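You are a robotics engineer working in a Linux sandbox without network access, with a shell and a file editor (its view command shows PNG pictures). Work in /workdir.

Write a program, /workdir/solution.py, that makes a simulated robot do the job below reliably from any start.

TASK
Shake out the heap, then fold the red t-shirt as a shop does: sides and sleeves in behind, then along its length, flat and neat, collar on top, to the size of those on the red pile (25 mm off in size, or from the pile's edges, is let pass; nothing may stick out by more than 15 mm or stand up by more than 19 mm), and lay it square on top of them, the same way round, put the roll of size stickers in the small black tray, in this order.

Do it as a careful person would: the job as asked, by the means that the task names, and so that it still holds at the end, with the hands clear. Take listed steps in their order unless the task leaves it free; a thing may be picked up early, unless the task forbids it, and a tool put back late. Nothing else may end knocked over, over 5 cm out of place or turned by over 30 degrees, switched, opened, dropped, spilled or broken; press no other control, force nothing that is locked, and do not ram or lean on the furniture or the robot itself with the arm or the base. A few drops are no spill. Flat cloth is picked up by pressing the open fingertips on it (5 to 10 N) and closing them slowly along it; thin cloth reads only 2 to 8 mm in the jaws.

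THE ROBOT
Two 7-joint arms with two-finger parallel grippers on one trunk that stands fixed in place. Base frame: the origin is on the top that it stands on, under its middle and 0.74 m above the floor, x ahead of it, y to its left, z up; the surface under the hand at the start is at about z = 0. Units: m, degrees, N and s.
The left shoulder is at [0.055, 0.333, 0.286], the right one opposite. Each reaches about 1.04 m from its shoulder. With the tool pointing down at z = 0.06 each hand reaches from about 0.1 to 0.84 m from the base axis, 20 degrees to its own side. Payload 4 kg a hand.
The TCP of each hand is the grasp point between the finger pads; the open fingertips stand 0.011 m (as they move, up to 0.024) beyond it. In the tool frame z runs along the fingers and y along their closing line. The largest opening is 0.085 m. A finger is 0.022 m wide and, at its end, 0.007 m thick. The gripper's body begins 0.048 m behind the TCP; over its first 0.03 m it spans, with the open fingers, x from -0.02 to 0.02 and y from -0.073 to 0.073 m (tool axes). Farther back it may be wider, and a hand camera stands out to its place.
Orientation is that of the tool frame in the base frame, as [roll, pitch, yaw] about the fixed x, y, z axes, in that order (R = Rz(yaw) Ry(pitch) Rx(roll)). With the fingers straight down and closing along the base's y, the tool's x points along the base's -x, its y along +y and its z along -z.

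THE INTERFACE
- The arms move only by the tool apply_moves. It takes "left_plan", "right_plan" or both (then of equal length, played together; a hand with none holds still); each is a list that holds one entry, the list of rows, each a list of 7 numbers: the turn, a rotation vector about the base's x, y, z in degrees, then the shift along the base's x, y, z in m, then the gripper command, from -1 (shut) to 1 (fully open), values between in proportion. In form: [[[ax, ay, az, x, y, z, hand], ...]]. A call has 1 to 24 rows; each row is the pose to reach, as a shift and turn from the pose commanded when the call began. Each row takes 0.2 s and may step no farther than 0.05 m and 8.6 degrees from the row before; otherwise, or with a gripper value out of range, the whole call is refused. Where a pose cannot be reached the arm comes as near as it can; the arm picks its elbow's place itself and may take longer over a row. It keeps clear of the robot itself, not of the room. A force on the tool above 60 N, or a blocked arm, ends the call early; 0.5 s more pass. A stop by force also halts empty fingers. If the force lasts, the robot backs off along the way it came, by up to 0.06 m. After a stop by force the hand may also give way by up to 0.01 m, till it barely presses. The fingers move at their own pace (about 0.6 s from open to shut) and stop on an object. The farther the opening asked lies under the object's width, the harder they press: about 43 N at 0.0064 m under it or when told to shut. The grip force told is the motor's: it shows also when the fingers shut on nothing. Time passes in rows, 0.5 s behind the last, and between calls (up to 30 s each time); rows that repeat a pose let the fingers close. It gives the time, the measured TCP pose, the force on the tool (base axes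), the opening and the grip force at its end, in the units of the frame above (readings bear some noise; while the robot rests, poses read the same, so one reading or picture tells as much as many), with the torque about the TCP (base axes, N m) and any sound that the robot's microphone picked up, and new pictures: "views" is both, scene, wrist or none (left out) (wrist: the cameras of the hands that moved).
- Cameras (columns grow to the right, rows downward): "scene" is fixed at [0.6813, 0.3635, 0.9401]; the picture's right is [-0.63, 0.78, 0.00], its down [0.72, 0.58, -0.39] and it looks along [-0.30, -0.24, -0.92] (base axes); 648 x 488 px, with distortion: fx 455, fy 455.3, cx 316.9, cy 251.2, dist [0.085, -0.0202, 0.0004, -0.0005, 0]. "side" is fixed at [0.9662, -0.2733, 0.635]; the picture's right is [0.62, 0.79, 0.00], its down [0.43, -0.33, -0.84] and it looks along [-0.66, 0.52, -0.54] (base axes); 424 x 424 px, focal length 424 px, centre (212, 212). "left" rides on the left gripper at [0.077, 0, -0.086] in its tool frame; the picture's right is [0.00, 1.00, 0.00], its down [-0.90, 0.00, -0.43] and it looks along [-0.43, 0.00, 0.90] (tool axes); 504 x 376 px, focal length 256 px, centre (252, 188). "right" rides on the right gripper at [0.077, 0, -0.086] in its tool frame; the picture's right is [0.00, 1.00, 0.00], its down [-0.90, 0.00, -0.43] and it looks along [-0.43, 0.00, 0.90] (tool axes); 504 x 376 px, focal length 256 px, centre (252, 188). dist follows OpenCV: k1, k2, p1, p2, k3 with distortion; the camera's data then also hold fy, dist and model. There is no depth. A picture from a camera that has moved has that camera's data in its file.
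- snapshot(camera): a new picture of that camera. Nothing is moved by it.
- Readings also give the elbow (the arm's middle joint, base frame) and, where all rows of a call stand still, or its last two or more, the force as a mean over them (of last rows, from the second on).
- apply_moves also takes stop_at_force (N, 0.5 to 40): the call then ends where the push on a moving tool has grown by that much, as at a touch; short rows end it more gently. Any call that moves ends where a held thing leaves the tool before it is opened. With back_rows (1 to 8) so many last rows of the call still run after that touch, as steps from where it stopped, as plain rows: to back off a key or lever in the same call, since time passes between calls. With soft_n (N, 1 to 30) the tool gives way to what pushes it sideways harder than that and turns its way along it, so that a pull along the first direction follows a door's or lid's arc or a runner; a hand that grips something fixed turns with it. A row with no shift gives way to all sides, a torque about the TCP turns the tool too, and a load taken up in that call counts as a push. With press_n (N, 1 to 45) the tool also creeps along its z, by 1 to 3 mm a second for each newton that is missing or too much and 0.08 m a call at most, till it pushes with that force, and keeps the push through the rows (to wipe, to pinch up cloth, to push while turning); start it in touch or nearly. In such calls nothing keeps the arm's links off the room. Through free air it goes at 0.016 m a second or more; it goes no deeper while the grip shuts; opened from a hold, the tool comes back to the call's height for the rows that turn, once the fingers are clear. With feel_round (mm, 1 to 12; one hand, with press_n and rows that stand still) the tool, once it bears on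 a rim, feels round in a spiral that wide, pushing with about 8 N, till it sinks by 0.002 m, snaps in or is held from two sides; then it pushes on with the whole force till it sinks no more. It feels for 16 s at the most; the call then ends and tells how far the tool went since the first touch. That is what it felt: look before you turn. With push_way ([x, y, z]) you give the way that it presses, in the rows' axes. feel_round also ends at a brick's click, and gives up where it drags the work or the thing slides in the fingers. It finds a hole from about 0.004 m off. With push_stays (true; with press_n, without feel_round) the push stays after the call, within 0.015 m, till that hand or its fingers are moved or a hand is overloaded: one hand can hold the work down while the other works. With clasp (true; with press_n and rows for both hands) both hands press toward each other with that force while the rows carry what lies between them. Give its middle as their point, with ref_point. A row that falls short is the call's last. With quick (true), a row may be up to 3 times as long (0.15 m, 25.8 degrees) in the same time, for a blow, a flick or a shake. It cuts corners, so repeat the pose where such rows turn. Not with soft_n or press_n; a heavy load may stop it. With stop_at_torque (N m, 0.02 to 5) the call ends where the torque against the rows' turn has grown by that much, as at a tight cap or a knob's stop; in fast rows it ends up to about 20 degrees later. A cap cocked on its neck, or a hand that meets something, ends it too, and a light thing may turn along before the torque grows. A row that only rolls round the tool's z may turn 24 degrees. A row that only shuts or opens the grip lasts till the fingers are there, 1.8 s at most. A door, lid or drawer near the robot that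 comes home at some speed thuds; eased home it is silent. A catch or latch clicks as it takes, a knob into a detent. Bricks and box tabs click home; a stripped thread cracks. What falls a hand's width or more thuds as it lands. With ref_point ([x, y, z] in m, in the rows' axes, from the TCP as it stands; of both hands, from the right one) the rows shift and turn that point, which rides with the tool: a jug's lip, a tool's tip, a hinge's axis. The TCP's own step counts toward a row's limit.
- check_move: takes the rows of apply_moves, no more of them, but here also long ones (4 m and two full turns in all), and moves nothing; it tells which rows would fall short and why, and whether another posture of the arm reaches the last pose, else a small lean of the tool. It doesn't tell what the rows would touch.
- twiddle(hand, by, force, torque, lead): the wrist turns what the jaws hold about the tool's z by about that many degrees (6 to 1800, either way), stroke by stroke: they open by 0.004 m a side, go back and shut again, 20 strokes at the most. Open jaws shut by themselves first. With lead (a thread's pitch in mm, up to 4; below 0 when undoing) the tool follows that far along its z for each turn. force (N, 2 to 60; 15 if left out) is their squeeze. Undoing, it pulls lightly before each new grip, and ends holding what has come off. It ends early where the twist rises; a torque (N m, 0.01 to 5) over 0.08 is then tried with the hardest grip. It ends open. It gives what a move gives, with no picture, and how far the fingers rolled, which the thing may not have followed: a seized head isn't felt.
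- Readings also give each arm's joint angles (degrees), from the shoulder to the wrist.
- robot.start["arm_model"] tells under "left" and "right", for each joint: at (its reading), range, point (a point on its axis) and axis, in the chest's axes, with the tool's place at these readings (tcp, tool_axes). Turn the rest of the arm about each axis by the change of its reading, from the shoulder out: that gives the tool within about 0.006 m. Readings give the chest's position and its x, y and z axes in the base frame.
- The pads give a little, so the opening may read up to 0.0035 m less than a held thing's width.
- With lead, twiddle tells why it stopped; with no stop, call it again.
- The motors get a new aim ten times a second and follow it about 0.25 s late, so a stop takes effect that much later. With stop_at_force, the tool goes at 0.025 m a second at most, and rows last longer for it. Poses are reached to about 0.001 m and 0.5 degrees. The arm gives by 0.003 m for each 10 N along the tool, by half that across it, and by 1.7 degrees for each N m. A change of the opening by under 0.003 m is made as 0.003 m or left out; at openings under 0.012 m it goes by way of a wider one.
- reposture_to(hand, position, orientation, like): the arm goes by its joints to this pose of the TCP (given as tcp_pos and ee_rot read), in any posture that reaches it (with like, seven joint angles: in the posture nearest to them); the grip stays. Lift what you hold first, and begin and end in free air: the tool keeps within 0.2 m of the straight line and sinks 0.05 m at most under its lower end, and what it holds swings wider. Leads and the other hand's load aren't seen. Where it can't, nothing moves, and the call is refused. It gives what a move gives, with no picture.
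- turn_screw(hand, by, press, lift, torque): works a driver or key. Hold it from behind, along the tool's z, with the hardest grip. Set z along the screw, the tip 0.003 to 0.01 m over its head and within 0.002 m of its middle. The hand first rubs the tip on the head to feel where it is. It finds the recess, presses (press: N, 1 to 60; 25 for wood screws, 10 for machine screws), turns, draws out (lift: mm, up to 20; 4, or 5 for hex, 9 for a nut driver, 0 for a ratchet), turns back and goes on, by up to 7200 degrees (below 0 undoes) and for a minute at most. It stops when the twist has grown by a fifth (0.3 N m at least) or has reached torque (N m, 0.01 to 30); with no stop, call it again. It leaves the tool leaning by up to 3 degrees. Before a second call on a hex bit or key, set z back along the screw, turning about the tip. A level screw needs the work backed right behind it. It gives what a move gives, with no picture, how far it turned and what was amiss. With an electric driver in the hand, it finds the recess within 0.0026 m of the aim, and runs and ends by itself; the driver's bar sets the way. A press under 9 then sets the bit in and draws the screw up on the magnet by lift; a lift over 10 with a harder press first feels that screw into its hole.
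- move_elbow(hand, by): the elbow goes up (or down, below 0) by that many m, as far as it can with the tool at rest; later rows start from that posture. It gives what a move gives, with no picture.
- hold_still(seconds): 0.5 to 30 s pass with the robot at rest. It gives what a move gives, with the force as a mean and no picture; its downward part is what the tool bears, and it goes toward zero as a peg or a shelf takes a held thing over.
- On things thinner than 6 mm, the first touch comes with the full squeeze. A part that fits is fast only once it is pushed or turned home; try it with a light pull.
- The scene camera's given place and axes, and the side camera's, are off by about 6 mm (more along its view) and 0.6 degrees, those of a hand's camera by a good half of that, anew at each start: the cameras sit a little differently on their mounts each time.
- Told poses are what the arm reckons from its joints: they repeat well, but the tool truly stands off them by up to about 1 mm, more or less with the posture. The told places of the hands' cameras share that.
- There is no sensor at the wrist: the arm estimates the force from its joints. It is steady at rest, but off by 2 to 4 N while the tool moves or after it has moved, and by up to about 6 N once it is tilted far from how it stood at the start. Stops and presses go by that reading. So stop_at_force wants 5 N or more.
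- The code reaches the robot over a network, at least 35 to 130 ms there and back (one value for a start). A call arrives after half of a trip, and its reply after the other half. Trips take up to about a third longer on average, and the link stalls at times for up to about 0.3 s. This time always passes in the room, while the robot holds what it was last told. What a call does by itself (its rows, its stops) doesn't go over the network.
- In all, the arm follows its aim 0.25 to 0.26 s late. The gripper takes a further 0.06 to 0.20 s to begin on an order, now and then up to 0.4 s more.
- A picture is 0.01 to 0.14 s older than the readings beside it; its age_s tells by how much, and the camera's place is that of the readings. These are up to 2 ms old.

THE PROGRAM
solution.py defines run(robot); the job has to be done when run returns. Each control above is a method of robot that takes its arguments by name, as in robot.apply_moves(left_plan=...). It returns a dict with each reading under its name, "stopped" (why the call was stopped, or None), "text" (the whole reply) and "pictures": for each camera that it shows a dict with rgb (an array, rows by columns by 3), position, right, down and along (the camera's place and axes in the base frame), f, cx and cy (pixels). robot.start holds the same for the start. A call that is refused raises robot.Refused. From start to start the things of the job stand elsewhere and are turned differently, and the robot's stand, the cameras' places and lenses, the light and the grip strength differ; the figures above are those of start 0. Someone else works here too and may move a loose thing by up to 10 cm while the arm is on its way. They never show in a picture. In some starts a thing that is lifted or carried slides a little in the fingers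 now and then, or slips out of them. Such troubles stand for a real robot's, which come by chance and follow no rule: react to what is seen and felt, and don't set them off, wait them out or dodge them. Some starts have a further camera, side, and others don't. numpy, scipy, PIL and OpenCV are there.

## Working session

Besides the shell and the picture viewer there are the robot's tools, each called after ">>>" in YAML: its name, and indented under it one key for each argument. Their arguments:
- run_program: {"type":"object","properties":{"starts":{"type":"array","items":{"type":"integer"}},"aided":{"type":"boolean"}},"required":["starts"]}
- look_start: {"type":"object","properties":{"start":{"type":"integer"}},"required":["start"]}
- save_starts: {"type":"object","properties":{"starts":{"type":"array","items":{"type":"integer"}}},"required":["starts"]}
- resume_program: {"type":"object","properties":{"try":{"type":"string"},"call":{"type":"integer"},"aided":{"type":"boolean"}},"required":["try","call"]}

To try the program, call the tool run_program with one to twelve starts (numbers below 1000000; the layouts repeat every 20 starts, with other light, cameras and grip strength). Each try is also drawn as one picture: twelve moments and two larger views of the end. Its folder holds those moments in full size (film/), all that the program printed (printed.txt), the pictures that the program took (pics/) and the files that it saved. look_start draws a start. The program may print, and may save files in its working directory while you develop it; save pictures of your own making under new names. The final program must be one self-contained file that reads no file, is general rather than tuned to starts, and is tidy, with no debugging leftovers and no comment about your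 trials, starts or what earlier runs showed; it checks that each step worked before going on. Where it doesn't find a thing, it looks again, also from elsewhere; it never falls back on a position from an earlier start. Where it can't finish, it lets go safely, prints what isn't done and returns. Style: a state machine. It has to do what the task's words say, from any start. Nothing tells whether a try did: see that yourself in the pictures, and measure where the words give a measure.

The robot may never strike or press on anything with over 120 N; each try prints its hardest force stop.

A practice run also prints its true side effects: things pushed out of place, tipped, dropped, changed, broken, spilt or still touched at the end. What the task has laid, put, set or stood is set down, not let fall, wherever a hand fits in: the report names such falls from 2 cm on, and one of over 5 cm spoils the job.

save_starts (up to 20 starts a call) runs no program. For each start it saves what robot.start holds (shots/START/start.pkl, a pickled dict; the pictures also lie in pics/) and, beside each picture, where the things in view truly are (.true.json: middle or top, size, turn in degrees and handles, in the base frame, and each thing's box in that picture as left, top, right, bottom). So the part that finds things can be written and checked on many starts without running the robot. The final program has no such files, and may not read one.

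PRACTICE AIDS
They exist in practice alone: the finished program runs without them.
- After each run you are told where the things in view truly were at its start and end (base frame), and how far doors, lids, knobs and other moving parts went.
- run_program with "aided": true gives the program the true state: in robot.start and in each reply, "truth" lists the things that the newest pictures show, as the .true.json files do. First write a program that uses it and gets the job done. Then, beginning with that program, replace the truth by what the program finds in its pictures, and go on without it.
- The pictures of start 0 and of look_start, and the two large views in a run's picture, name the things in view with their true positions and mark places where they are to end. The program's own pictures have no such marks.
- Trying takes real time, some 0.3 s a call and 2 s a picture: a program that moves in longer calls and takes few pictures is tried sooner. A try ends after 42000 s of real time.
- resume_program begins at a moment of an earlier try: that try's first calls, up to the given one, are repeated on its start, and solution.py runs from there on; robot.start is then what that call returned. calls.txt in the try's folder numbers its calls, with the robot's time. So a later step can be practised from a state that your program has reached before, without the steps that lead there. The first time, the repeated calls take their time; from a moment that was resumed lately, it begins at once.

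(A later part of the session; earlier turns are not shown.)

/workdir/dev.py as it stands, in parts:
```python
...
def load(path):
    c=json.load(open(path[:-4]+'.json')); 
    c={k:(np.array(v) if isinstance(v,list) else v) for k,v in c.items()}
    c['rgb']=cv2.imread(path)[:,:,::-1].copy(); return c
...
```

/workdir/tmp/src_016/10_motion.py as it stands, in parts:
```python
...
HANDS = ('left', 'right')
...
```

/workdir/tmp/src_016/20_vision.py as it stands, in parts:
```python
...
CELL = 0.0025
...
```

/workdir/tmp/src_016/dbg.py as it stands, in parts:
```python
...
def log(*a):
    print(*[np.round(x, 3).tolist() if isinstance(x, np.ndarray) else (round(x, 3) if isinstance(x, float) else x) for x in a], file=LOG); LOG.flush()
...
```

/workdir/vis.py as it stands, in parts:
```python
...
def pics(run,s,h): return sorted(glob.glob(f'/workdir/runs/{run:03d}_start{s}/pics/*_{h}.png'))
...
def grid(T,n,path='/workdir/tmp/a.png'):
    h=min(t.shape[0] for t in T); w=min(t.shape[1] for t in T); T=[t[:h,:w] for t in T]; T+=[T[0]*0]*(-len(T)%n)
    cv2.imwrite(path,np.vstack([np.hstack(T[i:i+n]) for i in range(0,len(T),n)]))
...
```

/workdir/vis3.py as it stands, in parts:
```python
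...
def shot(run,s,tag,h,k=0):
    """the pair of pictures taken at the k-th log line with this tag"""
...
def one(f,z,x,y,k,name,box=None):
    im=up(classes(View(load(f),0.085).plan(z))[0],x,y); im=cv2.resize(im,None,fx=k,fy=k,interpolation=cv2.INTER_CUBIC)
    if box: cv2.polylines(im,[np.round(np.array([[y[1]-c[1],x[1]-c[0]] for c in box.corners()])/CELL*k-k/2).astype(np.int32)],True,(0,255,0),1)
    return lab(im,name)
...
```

View /workdir/tmp/a.png

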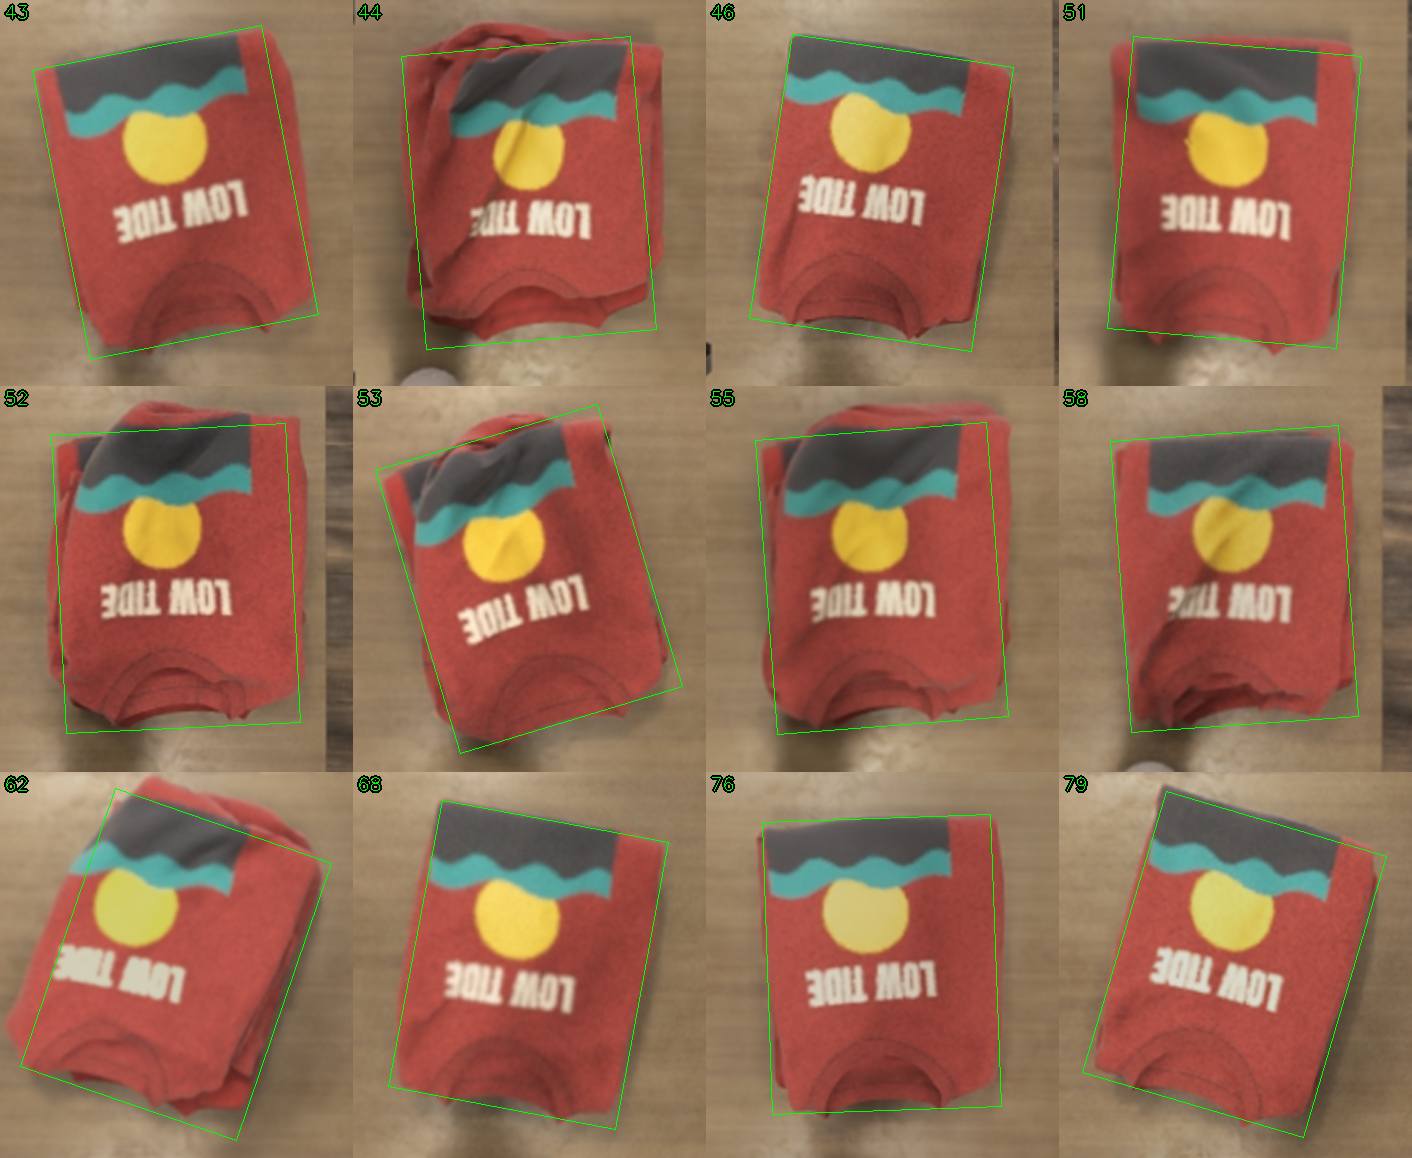

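```bash
cd /workdir; for d in runs/016_start{44,52,53,55,62,51,58,43,46,68,76,79} runs/015_start{40,41,45,47,49,50,54,56,57}; do echo "== $d"; python - $d <<'E'
import sys,re
L=open(sys.argv[1]+'/log.txt').read().split('\n')
i=max(k for k,l in enumerate(L) if l.startswith('strip'))
for l in L[i:]:
    if l.startswith('strip'): print(' ',l.split(' top')[0],end='')
    if l.startswith('packet'): print(' ',l.split(' print')[0])
j=max(k for k,l in enumerate(L) if l.startswith('folded'))
out=[]
for l in L[j:]:
    if l.startswith('edge grips'): out.append(re.sub(r'edge grips','G',l))
    if l.startswith(('pinched','peeled','over the pile')): out.append(l[:3]+str(re.findall(r'\], (0\.\d+),',l)))
    if l.startswith('stacked'): break
print('  ',' '.join(out))
E
done
```

```text
== runs/016_start44
  strip [0.333, 0.065] 91.213 0.685 0.266  packet [0.327, 0.073] -89.712 0.364 0.289
   G ('left', [0.457, 0.165], 90, [-13.0, -0.0]) ('right', [0.188, 0.164], -265, [12.0, 9.0]) 0.055 pin['0.0052', '0.0072'] G ('left', [0.453, 0.165], 90, [-18.0, -0.0]) 0.063 pin['0.0064', '0.0072'] pee['0.0055', '0.0061'] ove['0.0055', '0.0043']
== runs/016_start52
  strip [0.333, 0.095] 91.896 0.682 0.265  packet [0.332, 0.097] -89.657 0.371 0.278
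   G ('left', [0.46, 0.178], 90, [-13.0, -0.0]) ('right', [0.202, 0.177], -265, [12.0, 9.0]) 0.055 pin['0.0046', '0.0076'] G ('left', [0.456, 0.178], 90, [-18.0, -0.0]) 0.063 pin['0.0068', '0.0076'] pee['0.0034', '0.0072'] ove['0.0034', '0.0072']
== runs/016_start53
  strip [0.349, 0.15] 90.204 0.689 0.252  packet [0.37, 0.058] -87.757 0.358 0.262
   G ('left', [0.485, 0.164], 92, [-13.0, -1.0]) ('right', [0.24, 0.154], -268, [13.0, 8.0]) 0.055 pin['0.0061', '0.0083'] pee['0.005', '0.0076'] ove['0.0047', '0.0076']
== runs/016_start55
  strip [0.331, 0.102] 92.269 0.683 0.251  packet [0.323, 0.071] -86.128 0.359 0.266
   G ('left', [0.434, 0.178], 94, [-13.0, -1.0]) ('right', [0.185, 0.161], -266, [12.0, 9.0]) 0.055 pin['0.0064', '0.0064'] pee['0.0048', '0.0064'] ove['0.0048', '0.0064']
== runs/016_start62
  strip [0.357, 0.239] 90.226 0.675 0.259  packet [0.322, 0.122] -84.278 0.356 0.277
   G ('left', [0.44, 0.238], 96, [-13.0, -1.0]) ('right', [0.187, 0.213], -264, [12.0, 9.0]) 0.055 pin['0.0048', '0.0053'] G ('left', [0.436, 0.238], 96, [-18.0, -2.0]) ('right', [0.191, 0.213], -264, [17.0, 10.0]) 0.063 pin['0.0056', '0.0053'] G ('right', [0.195, 0.214], -264, [14.0, 9.0]) 0.071 pin['0.0056', '0.0067'] pee['0.0056', '0.0065'] ove['0.0053', '0.0056']
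== runs/016_start51
  strip [0.327, 0.102] 91.166 0.673 0.257  packet [0.311, 0.053] -88.052 0.357 0.266
   G ('left', [0.429, 0.16], 92, [-13.0, -0.0]) ('right', [0.189, 0.152], -263, [12.0, 9.0]) 0.055 pin['0.0068', '0.0061'] pee['0.0047', '0.0051'] ove['0.0047', '0.0047']
== runs/016_start58
  strip [0.338, 0.103] 90.326 0.681 0.256  packet [0.34, 0.062] -85.033 0.353 0.273
   G ('left', [0.455, 0.18], 95, [-13.0, -1.0]) ('right', [0.199, 0.158], -265, [12.0, 9.0]) 0.055 pin['0.004', '0.0072'] G ('left', [0.451, 0.179], 95, [-18.0, -2.0]) 0.063 pin['0.0068', '0.0072'] pee['0.0043', '0.0065'] ove['0.004', '0.0065']
== runs/016_start43
  strip [0.381, 0.132] 90.119 0.684 0.261  packet [0.359, 0.058] -86.196 0.359 0.279
   G ('left', [0.484, 0.166], 94, [-13.0, -1.0]) ('right', [0.22, 0.148], -266, [12.0, 9.0]) 0.055 pin['0.0067', '0.0072'] pee['0.0064', '0.0067'] ove['0.0064', '0.0064']
== runs/016_start46
  strip [0.352, 0.131] 92.165 0.673 0.246  packet [0.33, 0.056] -85.831 0.353 0.261
   G ('left', [0.44, 0.172], 94, [-13.0, -1.0]) ('right', [0.203, 0.155], -266, [12.0, 9.0]) 0.055 pin['0.008', '0.0084'] pee['0.0072', '0.008'] ove['0.0068', '0.008']
== runs/016_start68
  strip [0.358, 0.142] 90.133 0.679 0.258  packet [0.329, 0.065] -86.997 0.352 0.268
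   G ('left', [0.444, 0.181], 93, [-13.0, -1.0]) ('right', [0.199, 0.168], -267, [13.0, 9.0]) 0.055 pin['0.0072', '0.0076'] pee['0.006', '0.0072'] ove['0.0048', '0.0068']
== runs/016_start76
  strip [0.361, 0.145] 91.113 0.671 0.261  packet [0.35, 0.04] -92.064 0.347 0.269
   G ('left', [0.474, 0.153], 88, [-13.0, 0.0]) ('right', [0.231, 0.162], -267, [13.0, 9.0]) 0.055 pin['0.0068', '0.0072'] pee['0.0065', '0.0068'] ove['0.0065', '0.0065']
== runs/016_start79
  strip [0.344, 0.247] 90.963 0.677 0.248  packet [0.333, 0.122] -85.94 0.356 0.259
   G ('left', [0.443, 0.234], 94, [-13.0, -1.0]) ('right', [0.205, 0.217], -266, [12.0, 9.0]) 0.055 pin['0.0068', '0.0072'] pee['0.0065', '0.0068'] ove['0.0065', '0.0068']
== runs/015_start40
  strip [0.363, 0.131] 91.028 0.685 0.261  packet [0.368, 0.055] -89.952 0.348 0.271 sun [0.058, 0.014] -87.811 stray 0.004 ink 0.022
   G ('left', [0.49, 0.17], 90, [-13.0, -0.0]) ('right', [0.245, 0.17], -270, [13.0, 8.0]) 0.055 pin['0.0072', '0.008'] pee['0.0068', '0.0072'] ove['0.0068', '0.0068']
== runs/015_start41
  strip [0.374, 0.22] 90.166 0.677 0.26  packet [0.375, 0.038] -87.754 0.348 0.269 sun [0.062, 0.018] -85.107 stray 0.01 ink 0.021
   G ('left', [0.49, 0.159], 92, [-13.0, -1.0]) ('right', [0.237, 0.15], -268, [13.0, 8.0]) 0.055 pin['0.0074', '0.0074'] pee['0.0066', '0.007'] ove['0.0062', '0.0066']
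== runs/015_start45
  strip [0.361, 0.31] 90.239 0.678 0.252  packet [0.373, 0.112] -87.86 0.345 0.259 sun [0.06, 0.016] -83.226 stray 0.009 ink 0.019
   G ('left', [0.488, 0.233], 92, [-13.0, -0.0]) ('right', [0.242, 0.224], -268, [13.0, 8.0]) 0.055 pin['0.0068', '0.0082'] pee['0.0065', '0.0075'] ove['0.0065', '0.0071']
== runs/015_start47
  strip [0.375, 0.25] 90.827 0.676 0.255  packet [0.363, 0.069] -85.527 0.35 0.26 sun [0.06, 0.018] -82.304 stray 0.011 ink 0.02
   G ('left', [0.472, 0.19], 94, [-13.0, -1.0]) ('right', [0.225, 0.171], -266, [12.0, 9.0]) 0.055 pin['0.0071', '0.0071'] pee['0.0068', '0.0068'] ove['0.0068', '0.0068']
== runs/015_start49
  strip [0.349, 0.219] 90.852 0.659 0.253  packet [0.338, 0.084] -89.698 0.346 0.272 sun [0.06, 0.016] -82.336 stray 0.003 ink 0.02
   G ('left', [0.454, 0.202], 90, [-13.0, -0.0]) ('right', [0.212, 0.201], -265, [12.0, 9.0]) 0.055 pin['0.0076', '0.0076'] pee['0.0073', '0.0067'] ove['0.0073', '0.0064']
== runs/015_start50
  strip [0.35, 0.149] 91.162 0.674 0.255  packet [0.38, 0.049] -85.956 0.348 0.262 sun [0.064, 0.022] -80.296 stray 0.003 ink 0.021
   G ('left', [0.489, 0.174], 94, [-13.0, -1.0]) ('right', [0.251, 0.157], -266, [12.0, 9.0]) 0.055 pin['0.0063', '0.0088'] pee['0.0059', '0.008'] ove['0.0059', '0.0077']
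== runs/015_start54
  strip [0.33, 0.048] 91.996 0.683 0.25  packet [0.361, 0.059] -87.459 0.356 0.267 sun [0.076, 0.025] -79.788 stray 0.005 ink 0.021
   G ('left', [0.479, 0.168], 93, [-13.0, -1.0]) ('right', [0.233, 0.157], -267, [13.0, 9.0]) 0.055 pin['0.0051', '0.0068'] G ('left', [0.475, 0.168], 93, [-18.0, -1.0]) 0.063 pin['0.0051', '0.0068'] G ('left', [0.471, 0.168], 93, [-15.0, -1.0]) 0.071 pin['0.0065', '0.0068'] pee['0.0061', '0.0065'] ove['0.0051', '0.0065']
== runs/015_start56
  strip [0.35, 0.135] 87.853 0.669 0.242  packet [0.37, 0.058] -85.258 0.337 0.263 sun [0.081, 0.012] -82.123 stray 0.005 ink 0.02
   G ('left', [0.484, 0.181], 95, [-13.0, -1.0]) ('right', [0.241, 0.161], -265, [12.0, 9.0]) 0.055 pin['0.0069', '0.0044'] G ('right', [0.245, 0.162], -265, [17.0, 9.0]) 0.063 pin['0.0069', '0.0048'] G ('right', [0.249, 0.162], -265, [14.0, 9.0]) 0.071 pin['0.0069', '0.0071'] pee['0.0064', '0.0064'] ove['0.0064', '0.0044']
== runs/015_start57
  strip [0.357, 0.259] 90.408 0.676 0.253  packet [0.345, 0.09] -87.697 0.354 0.257 sun [0.059, 0.004] -85.643 stray 0.003 ink 0.021
   G ('left', [0.461, 0.202], 92, [-13.0, -1.0]) ('right', [0.221, 0.192], -268, [13.0, 9.0]) 0.055 pin['0.0059', '0.0081'] pee['0.0056', '0.0068'] ove['0.0053', '0.0068']
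```

View /workdir/tmp/a1.png

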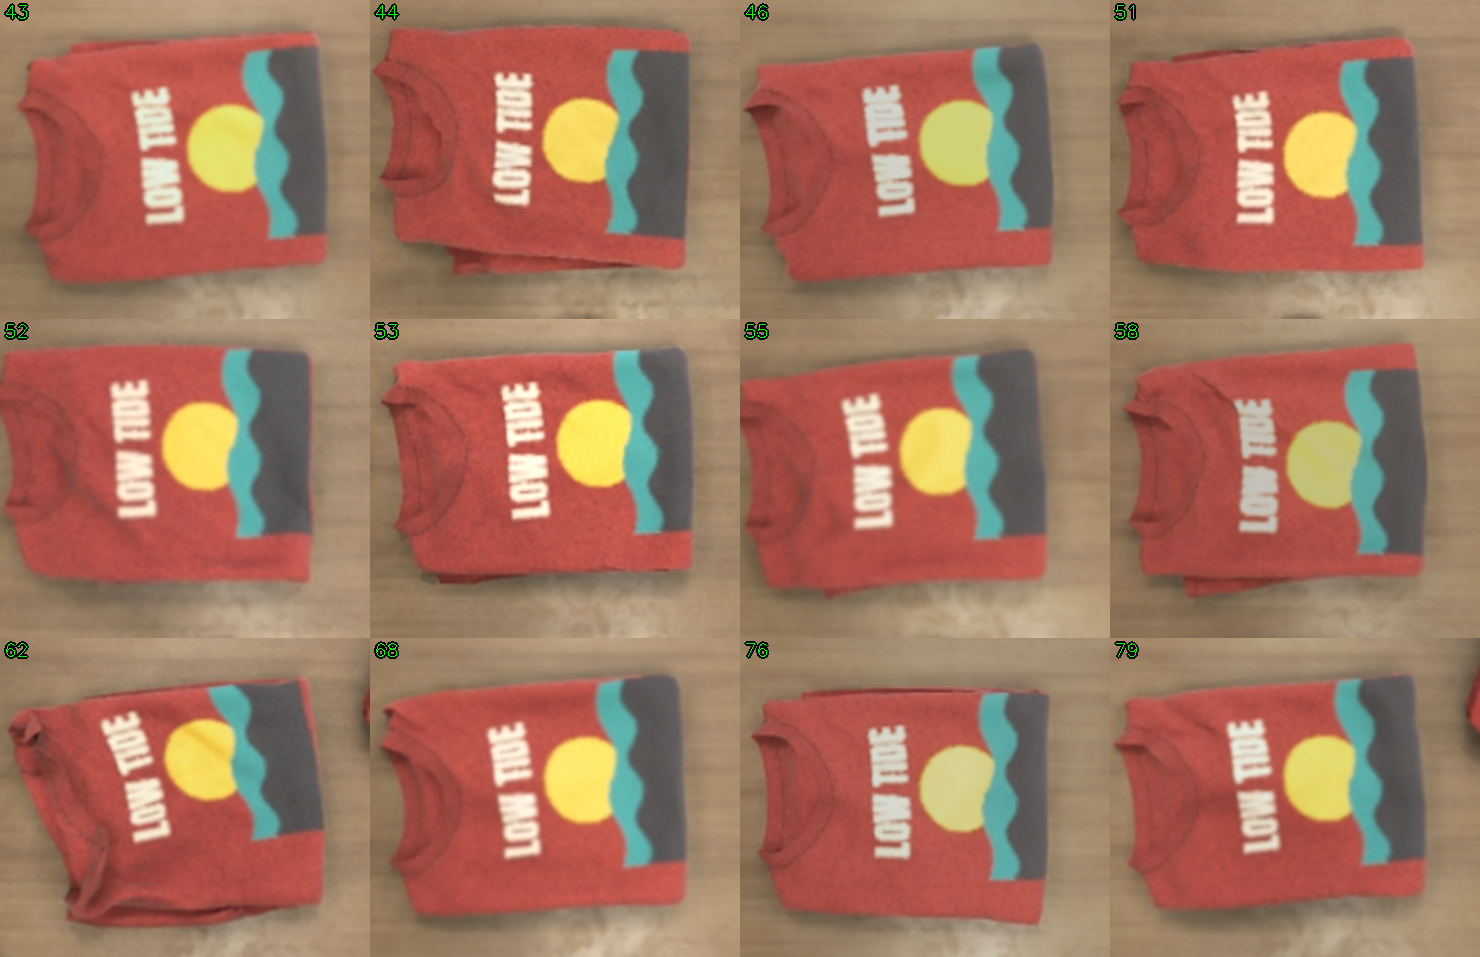

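```bash
cd /workdir; for d in runs/016_start{44,52,53,55,58,43,76,79} runs/015_start{40,54}; do echo "== $d"; grep -E "^(held at|hem corner|turned over|dragged)" $d/log.txt | sed -E "s/ real=[0-9]+//; s/array//g; s/(\.[0-9]{3})[0-9]+/\1/g; s/\[[-0-9.]+, [-0-9.]+, [-0-9.]+\], (0\.00)/\1/g" | cut -c1-200; done
```

```text
== runs/016_start44
held at {'left': ([ 0.051, -0.110]), 'right': ([0.052, 0.109])} fold 0.385 drag 0.232 neck [0.337, -0.278] hem [0.322, 0.407]
dragged t=255.9 ('l', [0.451, -0.468, 0.102], 0.002, -31) ('r', [0.231, -0.474, 0.106], 0.003, 15) 
hem corner [0.451, 0.173] [0.435, 0.15]
turned over t=262.3 ('l', [0.418, 0.203, 0.018], 0.002, -26) ('r', [0.199, 0.192, 0.018], 0.003, -30) 
== runs/016_start52
held at {'left': ([ 0.043, -0.111]), 'right': ([0.062, 0.112])} fold 0.391 drag 0.277 neck [0.336, -0.246] hem [0.319, 0.436]
dragged t=266.4 ('l', [0.453, -0.489, 0.104], 0.001, -33) ('r', [0.229, -0.477, 0.107], 0.002, 22) 
hem corner [0.446, 0.161] [0.431, 0.153]
turned over t=273.7 ('l', [0.419, 0.225, 0.018], 0.001, -28) ('r', [0.196, 0.196, 0.018], 0.002, -32) 
== runs/016_start53
held at {'left': ([ 0.039, -0.105]), 'right': ([0.054, 0.105])} fold 0.386 drag 0.317 neck [0.35, -0.195] hem [0.34, 0.494]
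dragged t=227.5 ('l', [0.458, -0.483, 0.105], 0.003, -24) ('r', [0.248, -0.473, 0.107], 0.002, -2) 
hem corner [0.467, 0.175] [0.478, 0.143]
turned over t=234.4 ('l', [0.462, 0.204, 0.018], 0.003, -20) ('r', [0.251, 0.19, 0.018], 0.002, -32) 
== runs/016_start55
held at {'left': ([ 0.041, -0.105]), 'right': ([0.050, 0.107])} fold 0.386 drag 0.273 neck [0.341, -0.239] hem [0.313, 0.443]
dragged t=269.1 ('l', [0.457, -0.478, 0.102], 0.003, -32) ('r', [0.245, -0.481, 0.106], 0.002, -9) 
hem corner [0.448, 0.168] [0.437, 0.135]
turned over t=275.1 ('l', [0.415, 0.201, 0.019], 0.003, -28) ('r', [0.204, 0.181, 0.018], 0.002, -130) 
== runs/016_start58
held at {'left': ([ 0.046, -0.107]), 'right': ([0.044 , 0.108])} fold 0.382 drag 0.267 neck [0.335, -0.238] hem [0.329, 0.443]
dragged t=252.5 ('l', [0.444, -0.469, 0.104], 0.004, -33) ('r', [0.229, -0.475, 0.106], 0.002, 11) 
hem corner [0.458, 0.174] [0.456, 0.146]
turned over t=258.9 ('l', [0.437, 0.195, 0.019], 0.004, -30) ('r', [0.221, 0.195, 0.019], 0.002, -32) 
== runs/016_start43
held at {'left': ([ 0.042, -0.112]), 'right': ([0.054, 0.114])} fold 0.386 drag 0.303 neck [0.375, -0.21] hem [0.367, 0.474]
dragged t=224.4 ('l', [0.492, -0.48, 0.105], 0.004, -34) ('r', [0.264, -0.473, 0.107], 0.001, -51) 
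hem corner [0.501, 0.171] [0.483, 0.148]
turned over t=230.8 ('l', [0.463, 0.211, 0.018], 0.004, -31) ('r', [0.238, 0.189, 0.018], 0.002, -120) 
== runs/016_start76
held at {'left': ([ 0.040, -0.107]), 'right': ([0.053, 0.108])} fold 0.383 drag 0.315 neck [0.364, -0.191] hem [0.357, 0.48]
dragged t=258.0 ('l', [0.475, -0.476, 0.105], 0.003, -57) ('r', [0.258, -0.469, 0.107], 0.002, 5) 
hem corner [0.483, 0.167] [0.478, 0.123]
turned over t=264.7 ('l', [0.462, 0.176, 0.019], 0.003, -58) ('r', [0.246, 0.16, 0.019], 0.002, -32) 
== runs/016_start79
held at {'left': ([ 0.036, -0.105]), 'right': ([0.049, 0.105])} fold 0.384 drag 0.367 neck [0.347, -0.091] hem [0.332, 0.586]
dragged t=222.1 ('l', [0.46, -0.431, 0.104], 0.003, -29) ('r', [0.248, -0.425, 0.106], 0.002, -44) 
hem corner [0.456, 0.217] [0.443, 0.198]
turned over t=228.6 ('l', [0.429, 0.266, 0.019], 0.003, -24) ('r', [0.22, 0.243, 0.019], 0.003, -125) 
== runs/015_start40
held at {'left': ([ 0.042, -0.112]), 'right': ([0.057, 0.111])} fold 0.385 drag 0.299 neck [0.363, -0.211] hem [0.351, 0.474]
dragged t=234.5 ('l', [0.479, -0.493, 0.064], 0.002, -53) ('r', [0.256, -0.483, 0.067], 0.002, -19) 
hem corner [0.479, 0.175] [0.491, 0.146]
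turned over t=240.7 ('l', [0.481, 0.201, 0.019], 0.003, -53) ('r', [0.257, 0.186, 0.019], 0.002, -129) 
== runs/015_start54
held at {'left': ([ 0.042 , -0.109]), 'right': ([0.065, 0.110])} fold 0.384 drag 0.213 neck [0.343, -0.294] hem [0.315, 0.389]
dragged t=240.3 ('l', [0.46, -0.487, 0.064], 0.002, -34) ('r', [0.24, -0.475, 0.067], 0.002, -20) 
hem corner [0.439, 0.176] [0.464, 0.152]
turned over t=246.6 ('l', [0.457, 0.207, 0.017], 0.002, -31) ('r', [0.239, 0.181, 0.019], 0.002, -127) 
```

```bash
cd /workdir; grep -vE "^(==|unwinding)" runs/016_start62/log.txt | sed -E "s/ real=[0-9]+//; s/array//g; s/(\.[0-9]{3})[0-9]+/\1/g; s/\[[-0-9.]+, [-0-9.]+, [-0-9.]+\], (0\.0)/\1/g" | sed -n '/^laid/,/^held at/p' | cut -c1-230 | head -48; grep -h "^pinched" -B2 runs/016_start*/log.txt | grep -A2 "hem fold" | grep pinched | sed -E "s/.*\('l', [^]]*\], [^]]*\], ([0-9.]+).*/\1/" | tr '\n' ' '
```

```text
laid t=113.7 ('l', [0.253, 0.535, 0.05], 0.003, -28) ('r', [0.261, -0.199, 0.059], 0.004, -41) 
diagonal t=124.2 ('l', [0.254, 0.535, 0.051], 0.003, -28) ('r', [0.425, 0.107, 0.376], 0.085, 21) 
diagonal fit [0.426, -0.096] 137.705 0.004 True
shoulder [0.496, 0.053] 0.002 -222.295 [0.0, 0.0]
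pinched t=131.7 ('l', [0.254, 0.535, 0.051], 0.003, -28) ('r', [0.497, 0.055, 0.003], 0.003, 21) 
tent t=135.2 ('l', [0.677, 0.567, 0.68], 0.003, -50) ('r', [0.676, -0.049, 0.596], 0.003, 33) 
on its front t=141.2 ('l', [0.349, 0.569, 0.091], 0.003, -49) ('r', [0.369, -0.05, 0.012], 0.003, 27) 
corner over t=152.4 ('l', [0.458, 0.502, 0.397], 0.084, 2) ('r', [0.369, -0.05, 0.012], 0.003, 27) 
hem fold [0.376, 0.539] [0.124, 0.119, 0.117, 0.117, 0.117, 0.114, 0.114] [0.081, 0.081, 0.081, 0.083, 0.085, 0.086, 0.096] far [0.719, 0.555]
edge grips ('left', [0.388, 0.539], 90, [9.0, 0.0]) 0.056
pinched t=160.5 ('l', [0.418, 0.539, 0.005], 0.005, -32) ('r', [0.37, -0.05, 0.012], 0.003, 27) 
hung t=164.7 ('l', [0.66, 0.563, 0.312], 0.003, -28) ('r', [0.66, -0.05, 0.308], 0.003, 31) 
laid again t=168.2 ('l', [0.247, 0.563, 0.007], 0.003, -19) ('r', [0.248, -0.05, 0.01], 0.003, 24) 
let go t=171.1 ('l', [0.231, 0.564, 0.076], 0.025, -34) ('r', [0.231, -0.051, 0.079], 0.025, 35) 
near folded t=181.3 ('l', [0.447, 0.492, 0.421], 0.085, 18) ('r', [0.448, 0.011, 0.419], 0.085, 4) 
far fit [0.367, -0.117] 86.25 0.004 near edge [0.142, 0.141, 0.148, 0.155, 0.165, 0.17, 0.177, 0.181, 0.191]
far grips tip [0.754, 0.014] cuff [0.76, 0.013] corner [0.654, 0.536] [-0.005, -0.005, -0.005, -0.004, -0.001, -0.001, -0.001]
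edge grips ('left', [0.646, 0.518], 92, [-10.0, -0.0]) 0.048
pinched t=192.5 ('l', [0.623, 0.516, 0.0], 0.002, -46) ('r', [0.759, 0.013, 0.15], 0.085, -6) 
pinched t=198.1 ('l', [0.623, 0.516, 0.0], 0.002, -46) ('r', [0.742, 0.018, 0.005], 0.003, -5) 
far over t=201.7 ('l', [0.312, 0.506, 0.015], 0.002, -46) ('r', [0.3, -0.002, 0.012], 0.003, -7) 
swept t=207.0 ('l', [0.296, 0.505, 0.085], 0.024, -61) ('r', [0.27, -0.002, 0.07], 0.015, -9) 
sides in t=211.2 ('l', [0.35, 0.473, 0.42], 0.085, -27) ('r', [0.365, -0.007, 0.42], 0.085, 7) 
strip [0.355, 0.238] 90.013 0.678 0.259 top [0.329, 0.328, 0.33, 0.34, 0.328, 0.313] near [0.118, 0.125, 0.122, 0.122, 0.122, 0.125, 0.13, 0.132, 0.13, 0.13, 0.132, 0.13, 0.132] far [0.132, 0.135, 0.135, 0.135, 0.128, 0.135, 0.13,
room -0.01
edge grips ('left', [0.465, -0.072], 181, [-10.0, -0.0]) ('right', [0.256, -0.058], -179, [14.0, 0.0]) 0.038
pinched t=219.7 ('l', [0.464, -0.056, 0.005], 0.004, -44) ('r', [0.257, -0.041, 0.006], 0.0, 8) 
edge grips ('right', [0.256, -0.054], -179, [14.0, 0.0]) 0.046
pinched t=227.3 ('l', [0.464, -0.056, 0.005], 0.004, -44) ('r', [0.257, -0.031, 0.006], 0.001, 9) 
edge grips ('right', [0.256, -0.05], -179, [14.0, 0.0]) 0.054
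pinched t=235.4 ('l', [0.464, -0.056, 0.005], 0.004, -44) ('r', [0.257, -0.023, 0.006], 0.002, 8) 
TROUBLE the edge of the cloth cannot be pinched
sides in t=243.0 ('l', [0.35, 0.472, 0.419], 0.084, -24) ('r', [0.365, -0.006, 0.42], 0.085, 30) 
strip [0.357, 0.239] 90.226 0.675 0.259 top [0.332, 0.326, 0.329, 0.334, 0.333, 0.316] near [0.116, 0.128, 0.125, 0.125, 0.127, 0.127, 0.132, 0.134, 0.131, 0.131, 0.134, 0.131, 0.133] far [0.129, 0.134, 0.134, 0.132, 0.127, 0.135,
room -0.011
edge grips ('left', [0.466, -0.073], 181, [-10.0, -0.0]) ('right', [0.256, -0.054], -179, [14.0, 0.0]) 0.038
pinched t=250.0 ('l', [0.465, -0.056, 0.004], 0.004, -42) ('r', [0.257, -0.035, 0.006], 0.0, 14) 
edge grips ('right', [0.256, -0.05], -179, [14.0, 0.0]) 0.046
pinched t=257.6 ('l', [0.465, -0.056, 0.004], 0.004, -42) ('r', [0.258, -0.028, 0.006], 0.001, 14) 
edge grips ('right', [0.256, -0.046], -179, [14.0, 0.0]) 0.054
pinched t=266.1 ('l', [0.465, -0.056, 0.004], 0.004, -42) ('r', [0.257, -0.017, 0.006], 0.003, 14) 
held at {'left': ([ 0.040 , -0.107]), 'right': ([0.076, 0.106])} fold 0.384 drag 0.345 neck [0.362, -0.098] hem [0.351, 0.577]
0.0067 0.0043 0.0048 0.0084 0.0068 0.0065 0.0061 0.0068 0.0056 0.0056 0.004 0.0061 
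```

```bash
cd /workdir; cat > vis4.py <<'E'
from vis3 import *
T=[]
for a in sys.argv[1:]:
    run,s=map(int,a.split(':')); f=shot(run,s,'folded','left',0); ls=L(run,s)
    l=[x for x in ls if x.startswith('turned over')][-1]
    tips=[np.array(eval(re.search(r"\('%s', (\[.*?\])"%g,l).group(1))) for g in 'lr']
    c=[float(v) for v in re.findall(r'-?\d+\.\d+',[x for x in ls if x.startswith('hem corner')][-1])]
    X,Y,k=(0.14,0.56),(-0.17,0.33),1.8
    im=one(f,0.012,X,Y,k,a)
    px=lambda p:tuple(int(v) for v in np.round(np.array([Y[1]-p[1],X[1]-p[0]])/CELL*k-k/2))
    for t in tips: cv2.circle(im,px(t),4,(0,255,0),-1)
    cv2.circle(im,px(c[:2]),4,(255,255,0),1)
    if len(c)>2: cv2.circle(im,px(c[2:4]),4,(255,0,255),-1)
    T.append(im)
grid(T,4)
E
python vis4.py 16:44 16:52 16:53 16:55 16:58 16:43 16:51 16:76 16:79 16:46 15:40 15:54
```

```text
(no output)
```

View /workdir/tmp/a.png

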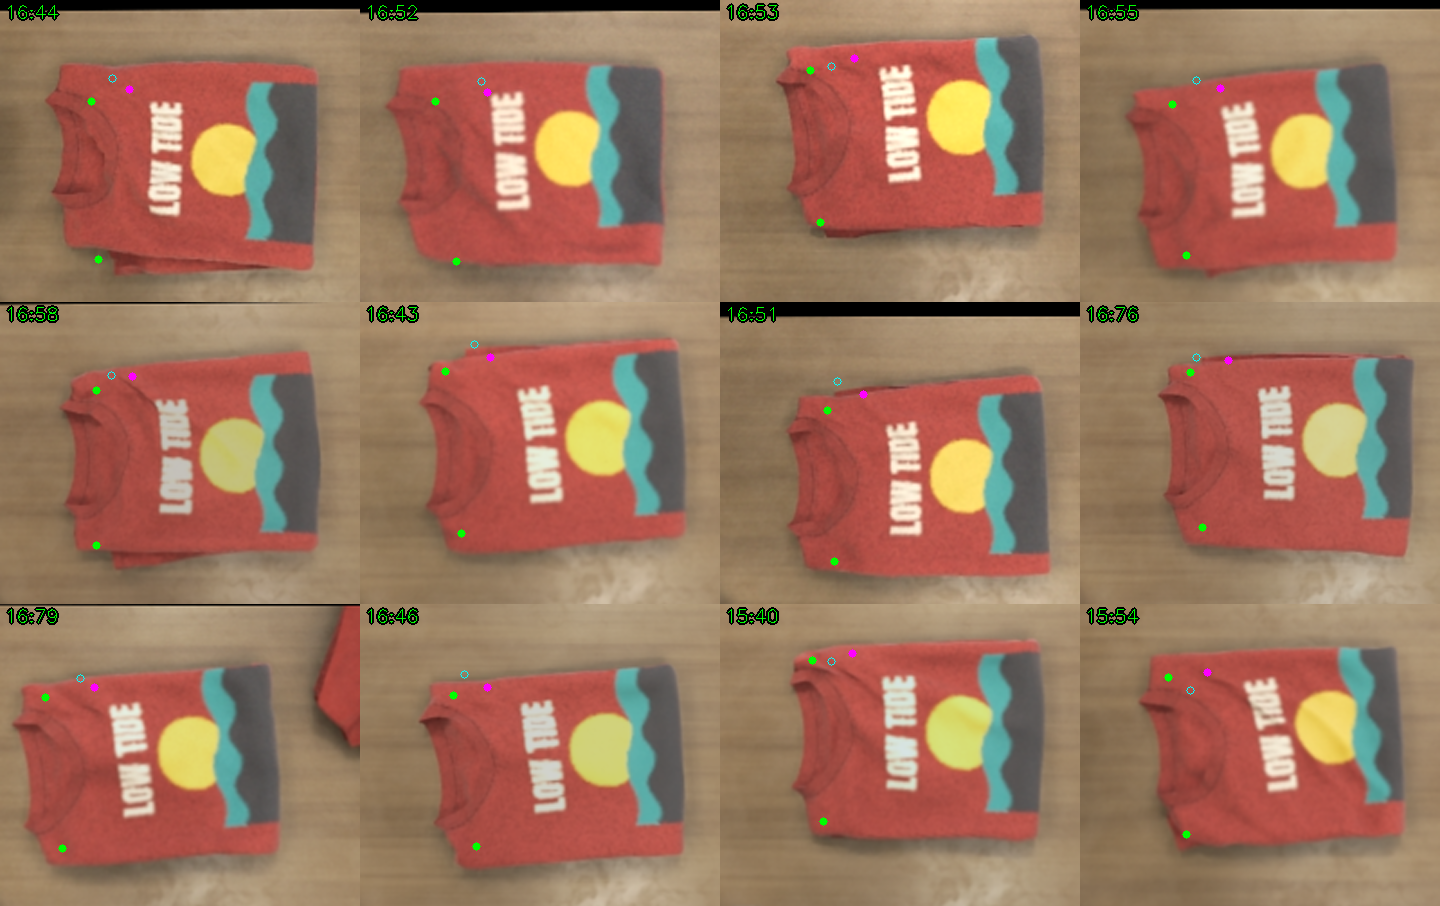

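```bash
cd /workdir; for s in 44 52 58; do sed -n '/^room/,/^folded/p' runs/016_start$s/log.txt | sed -E "s/ real=[0-9]+//; s/array//g; s/(\.[0-9]{4})[0-9]+/\1/g" | grep -vE "^(held|hem corner|==|packet|pile ag)" | cut -c1-250; echo; done; python vis4.py 15:41 15:45 15:47 15:49 15:50 15:56 15:57 16:68
```

```text
room 0.027
edge grips ('left', [0.443, -0.249], 181, [-5.0, -0.0]) ('right', [0.229, -0.248], -179, [-12.0, -0.0]) 0.054
pinched t=252.2 ('l', [0.443, -0.224, 0.005], [0.2, -2.2, 6.5], 0.002, -30) ('r', [0.229, -0.221, 0.005], [-0.5, -3.1, 7.5], 0.0061, -1) 
dragged t=255.9 ('l', [0.451, -0.468, 0.102], [-0.2, 1.5, -1.4], 0.002, -31) ('r', [0.231, -0.474, 0.106], [-1.3, 0.9, -0.9], 0.0032, 15) 
turned over t=262.3 ('l', [0.418, 0.203, 0.018], [0.3, -1.0, -0.6], 0.002, -26) ('r', [0.199, 0.192, 0.018], [-0.4, -2.0, 0.8], 0.0032, -30) 
let go t=264.7 ('l', [0.418, 0.223, 0.089], [1.1, 0.0, -2.0], 0.0304, -35) ('r', [0.198, 0.211, 0.088], [0.7, 0.4, -0.2], 0.0299, -33) 
unwinding left [5.4, 2.3, -61.1, 80.4, 13.3, 93.2, -65.3]
folded t=273.9 ('l', [0.262, 0.05, 0.427], [-0.1, -0.1, -0.7], 0.0853, -44) ('r', [0.339, -0.411, 0.461], [-1.4, 0.4, 0.3], 0.0853, -40) 

room 0.044
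edge grips ('left', [0.444, -0.225], 181, [-10.0, 1.0]) ('right', [0.226, -0.214], -179, [-11.0, 1.0]) 0.054
pinched t=254.3 ('l', [0.443, -0.2, 0.005], [2.0, -1.0, 6.2], 0.003, -32) ('r', [0.224, -0.185, 0.005], [-0.3, -1.0, 5.2], 0.0015, -2) 
edge grips ('right', [0.225, -0.21], -179, [-11.0, 2.0]) 0.062
pinched t=262.0 ('l', [0.443, -0.2, 0.005], [2.0, -0.9, 6.4], 0.003, -32) ('r', [0.225, -0.18, 0.004], [0.9, -1.0, 8.8], 0.003, -3) 
dragged t=266.4 ('l', [0.453, -0.489, 0.104], [0.9, 2.5, 0.6], 0.0019, -33) ('r', [0.229, -0.477, 0.107], [1.4, 0.4, -1.1], 0.0027, 22) 
turned over t=273.7 ('l', [0.419, 0.225, 0.018], [2.3, -1.0, -0.4], 0.0019, -28) ('r', [0.196, 0.196, 0.018], [0.6, -0.1, 0.2], 0.0027, -32) 
let go t=275.9 ('l', [0.418, 0.244, 0.088], [-0.2, -1.2, -0.9], 0.03, -37) ('r', [0.195, 0.215, 0.088], [-0.7, -0.4, -1.1], 0.03, -35) 
unwinding left [-5.1, 0.4, -67.8, 81.3, 11.0, 92.9, -62.0]
folded t=286.2 ('l', [0.263, 0.059, 0.427], [2.4, -1.2, -0.1], 0.0851, -68) ('r', [0.407, -0.399, 0.461], [0.2, 0.7, -0.8], 0.0847, -1) 

room 0.042
edge grips ('left', [0.441, -0.214], 180, [-10.0, 2.0]) ('right', [0.229, -0.216], -180, [-11.0, 2.0]) 0.054
pinched t=248.4 ('l', [0.44, -0.191, 0.005], [-0.8, -3.4, 7.9], 0.0072, -34) ('r', [0.23, -0.188, 0.005], [1.0, -1.7, 7.7], 0.0065, -6) 
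dragged t=252.5 ('l', [0.444, -0.469, 0.104], [-2.2, 0.3, -0.6], 0.004, -33) ('r', [0.229, -0.475, 0.106], [1.2, 1.4, -0.3], 0.0029, 11) 
turned over t=258.9 ('l', [0.437, 0.195, 0.019], [-1.5, -1.5, 4.6], 0.004, -30) ('r', [0.221, 0.195, 0.019], [1.4, -1.4, 1.7], 0.0029, -32) 
let go t=261.2 ('l', [0.437, 0.215, 0.088], [-1.4, -0.4, -0.3], 0.0301, -38) ('r', [0.22, 0.214, 0.088], [-0.9, -0.4, -0.6], 0.0295, -35) 
unwinding left [9.2, 5.9, -59.8, 78.3, 16.4, 94.0, -67.2]
folded t=270.5 ('l', [0.278, 0.041, 0.426], [-1.5, -1.0, -0.5], 0.0851, -12) ('r', [0.349, -0.387, 0.461], [-1.1, -0.7, -0.2], 0.0851, -32) 
```

View /workdir/tmp/a.png

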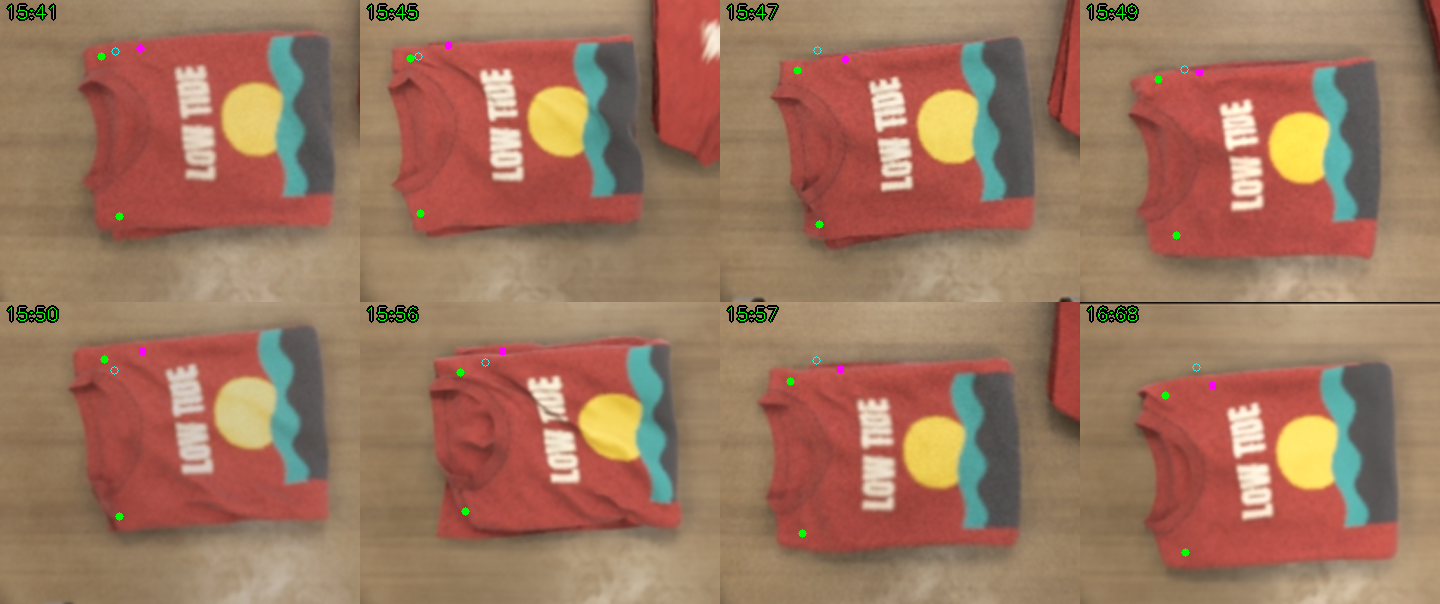

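```bash
cd /workdir; cat > vis5.py <<'E'
from vis3 import *
T=[]
for a in sys.argv[1:]:
    run,s=map(int,a.split(':')); f=shot(run,s,'folded','left',0)
    fs=pics(run,s,'left'); g=fs[fs.index(f)-1]
    for h in HANDS:
        im=load(g.replace('left',h))['rgb']; T.append(lab(cv2.resize(np.ascontiguousarray(im[:,:,::-1]),None,fx=0.72,fy=0.72,interpolation=cv2.INTER_AREA),a+h[0]))
grid(T,4)
E
python vis5.py 16:44 16:52 16:53 16:55 16:43 16:76
```

```text
(no output)
```

View /workdir/tmp/a.png

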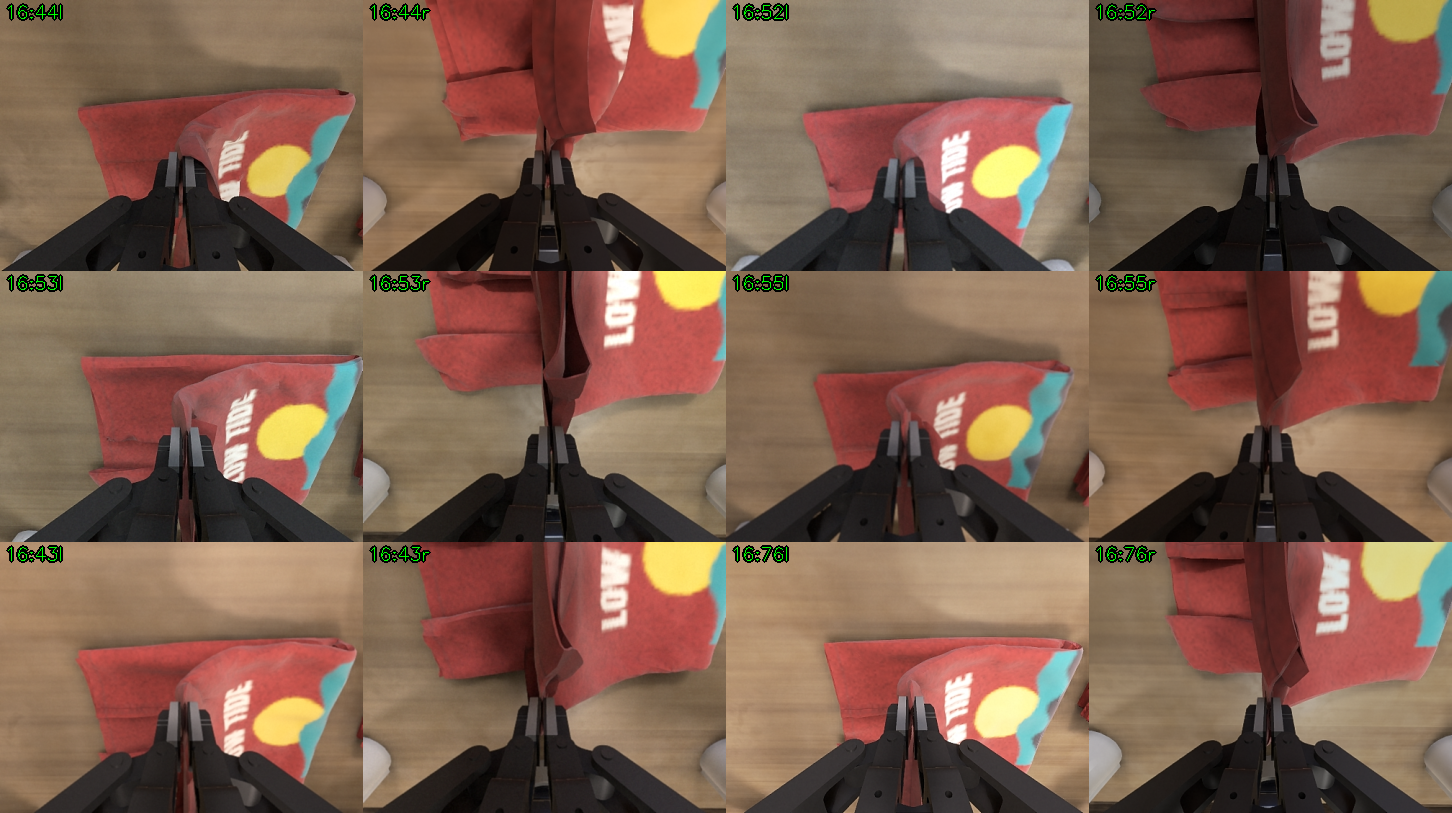

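```bash
cd /workdir; for d in runs/016_start* runs/015_start{42,48}; do echo -n "$(basename $d): "; grep -oE "t=[0-9.]+ real=[0-9]+" $d/log.txt | awk -F'[= ]' '{t[NR]=$2; r[NR]=$4} END {for(i=1;i<=NR;i+=int(NR/5)) printf "%d/%d ", t[i], r[i]; printf "| %d/%d\n", t[NR], r[NR]}'; done; grep -l "take_off" runs/*/log.txt; grep -ho "'spread': [0-9.]*\|'bite': [0-9.]*\|'behind': [0-9.]*" runs/*_start*/solution.py | sort | uniq -c
```

```text
016_start43: 32/153 123/4821 167/7892 211/8860 254/10450 | 305/11379
016_start44: 33/163 127/5732 175/8553 228/10118 273/11557 329/12862 | 367/13056
016_start46: 36/225 134/5919 174/8442 220/9511 262/11185 | 313/12063
016_start51: 32/149 121/5166 164/8101 220/9674 265/11323 | 311/12046
016_start52: 35/220 129/5377 175/8458 231/10325 275/11976 318/13593 | 364/13831
016_start53: 34/162 128/4946 169/7759 216/8854 257/10386 | 304/11207
016_start55: 32/154 132/5801 183/8847 238/10363 290/11713 335/12522 | 351/12565
016_start58: 33/221 133/5987 181/8576 227/9754 270/11139 310/12644 | 336/12729
016_start62: 32/202 131/5850 181/8312 235/10708 287/12646 342/14370 | 379/14489
016_start68: 35/165 125/4840 174/8122 229/9198 270/10851 | 317/11679
016_start76: 33/212 126/4407 179/8073 233/10027 278/11362 322/12337 | 337/12379
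016_start79: 30/206 119/5031 163/8010 209/9291 260/10950 329/11947 | 329/11947
015_start42: 32/87 116/2869 177/6526 230/9697 275/11027 | 311/12043
015_start48: 35/92 116/2830 162/5580 200/6736 235/8510 320/10572 | 351/11412
     24 'behind': 0.026
     12 'behind': 0.028
     12 'bite': 0.015
     24 'bite': 0.028
     12 'bite': 0.03
     12 'bite': 0.04
     12 'spread': 0.0
     24 'spread': 0.01
     36 'spread': 0.012
     12 'spread': 0.016
     12 'spread': 0.017
```

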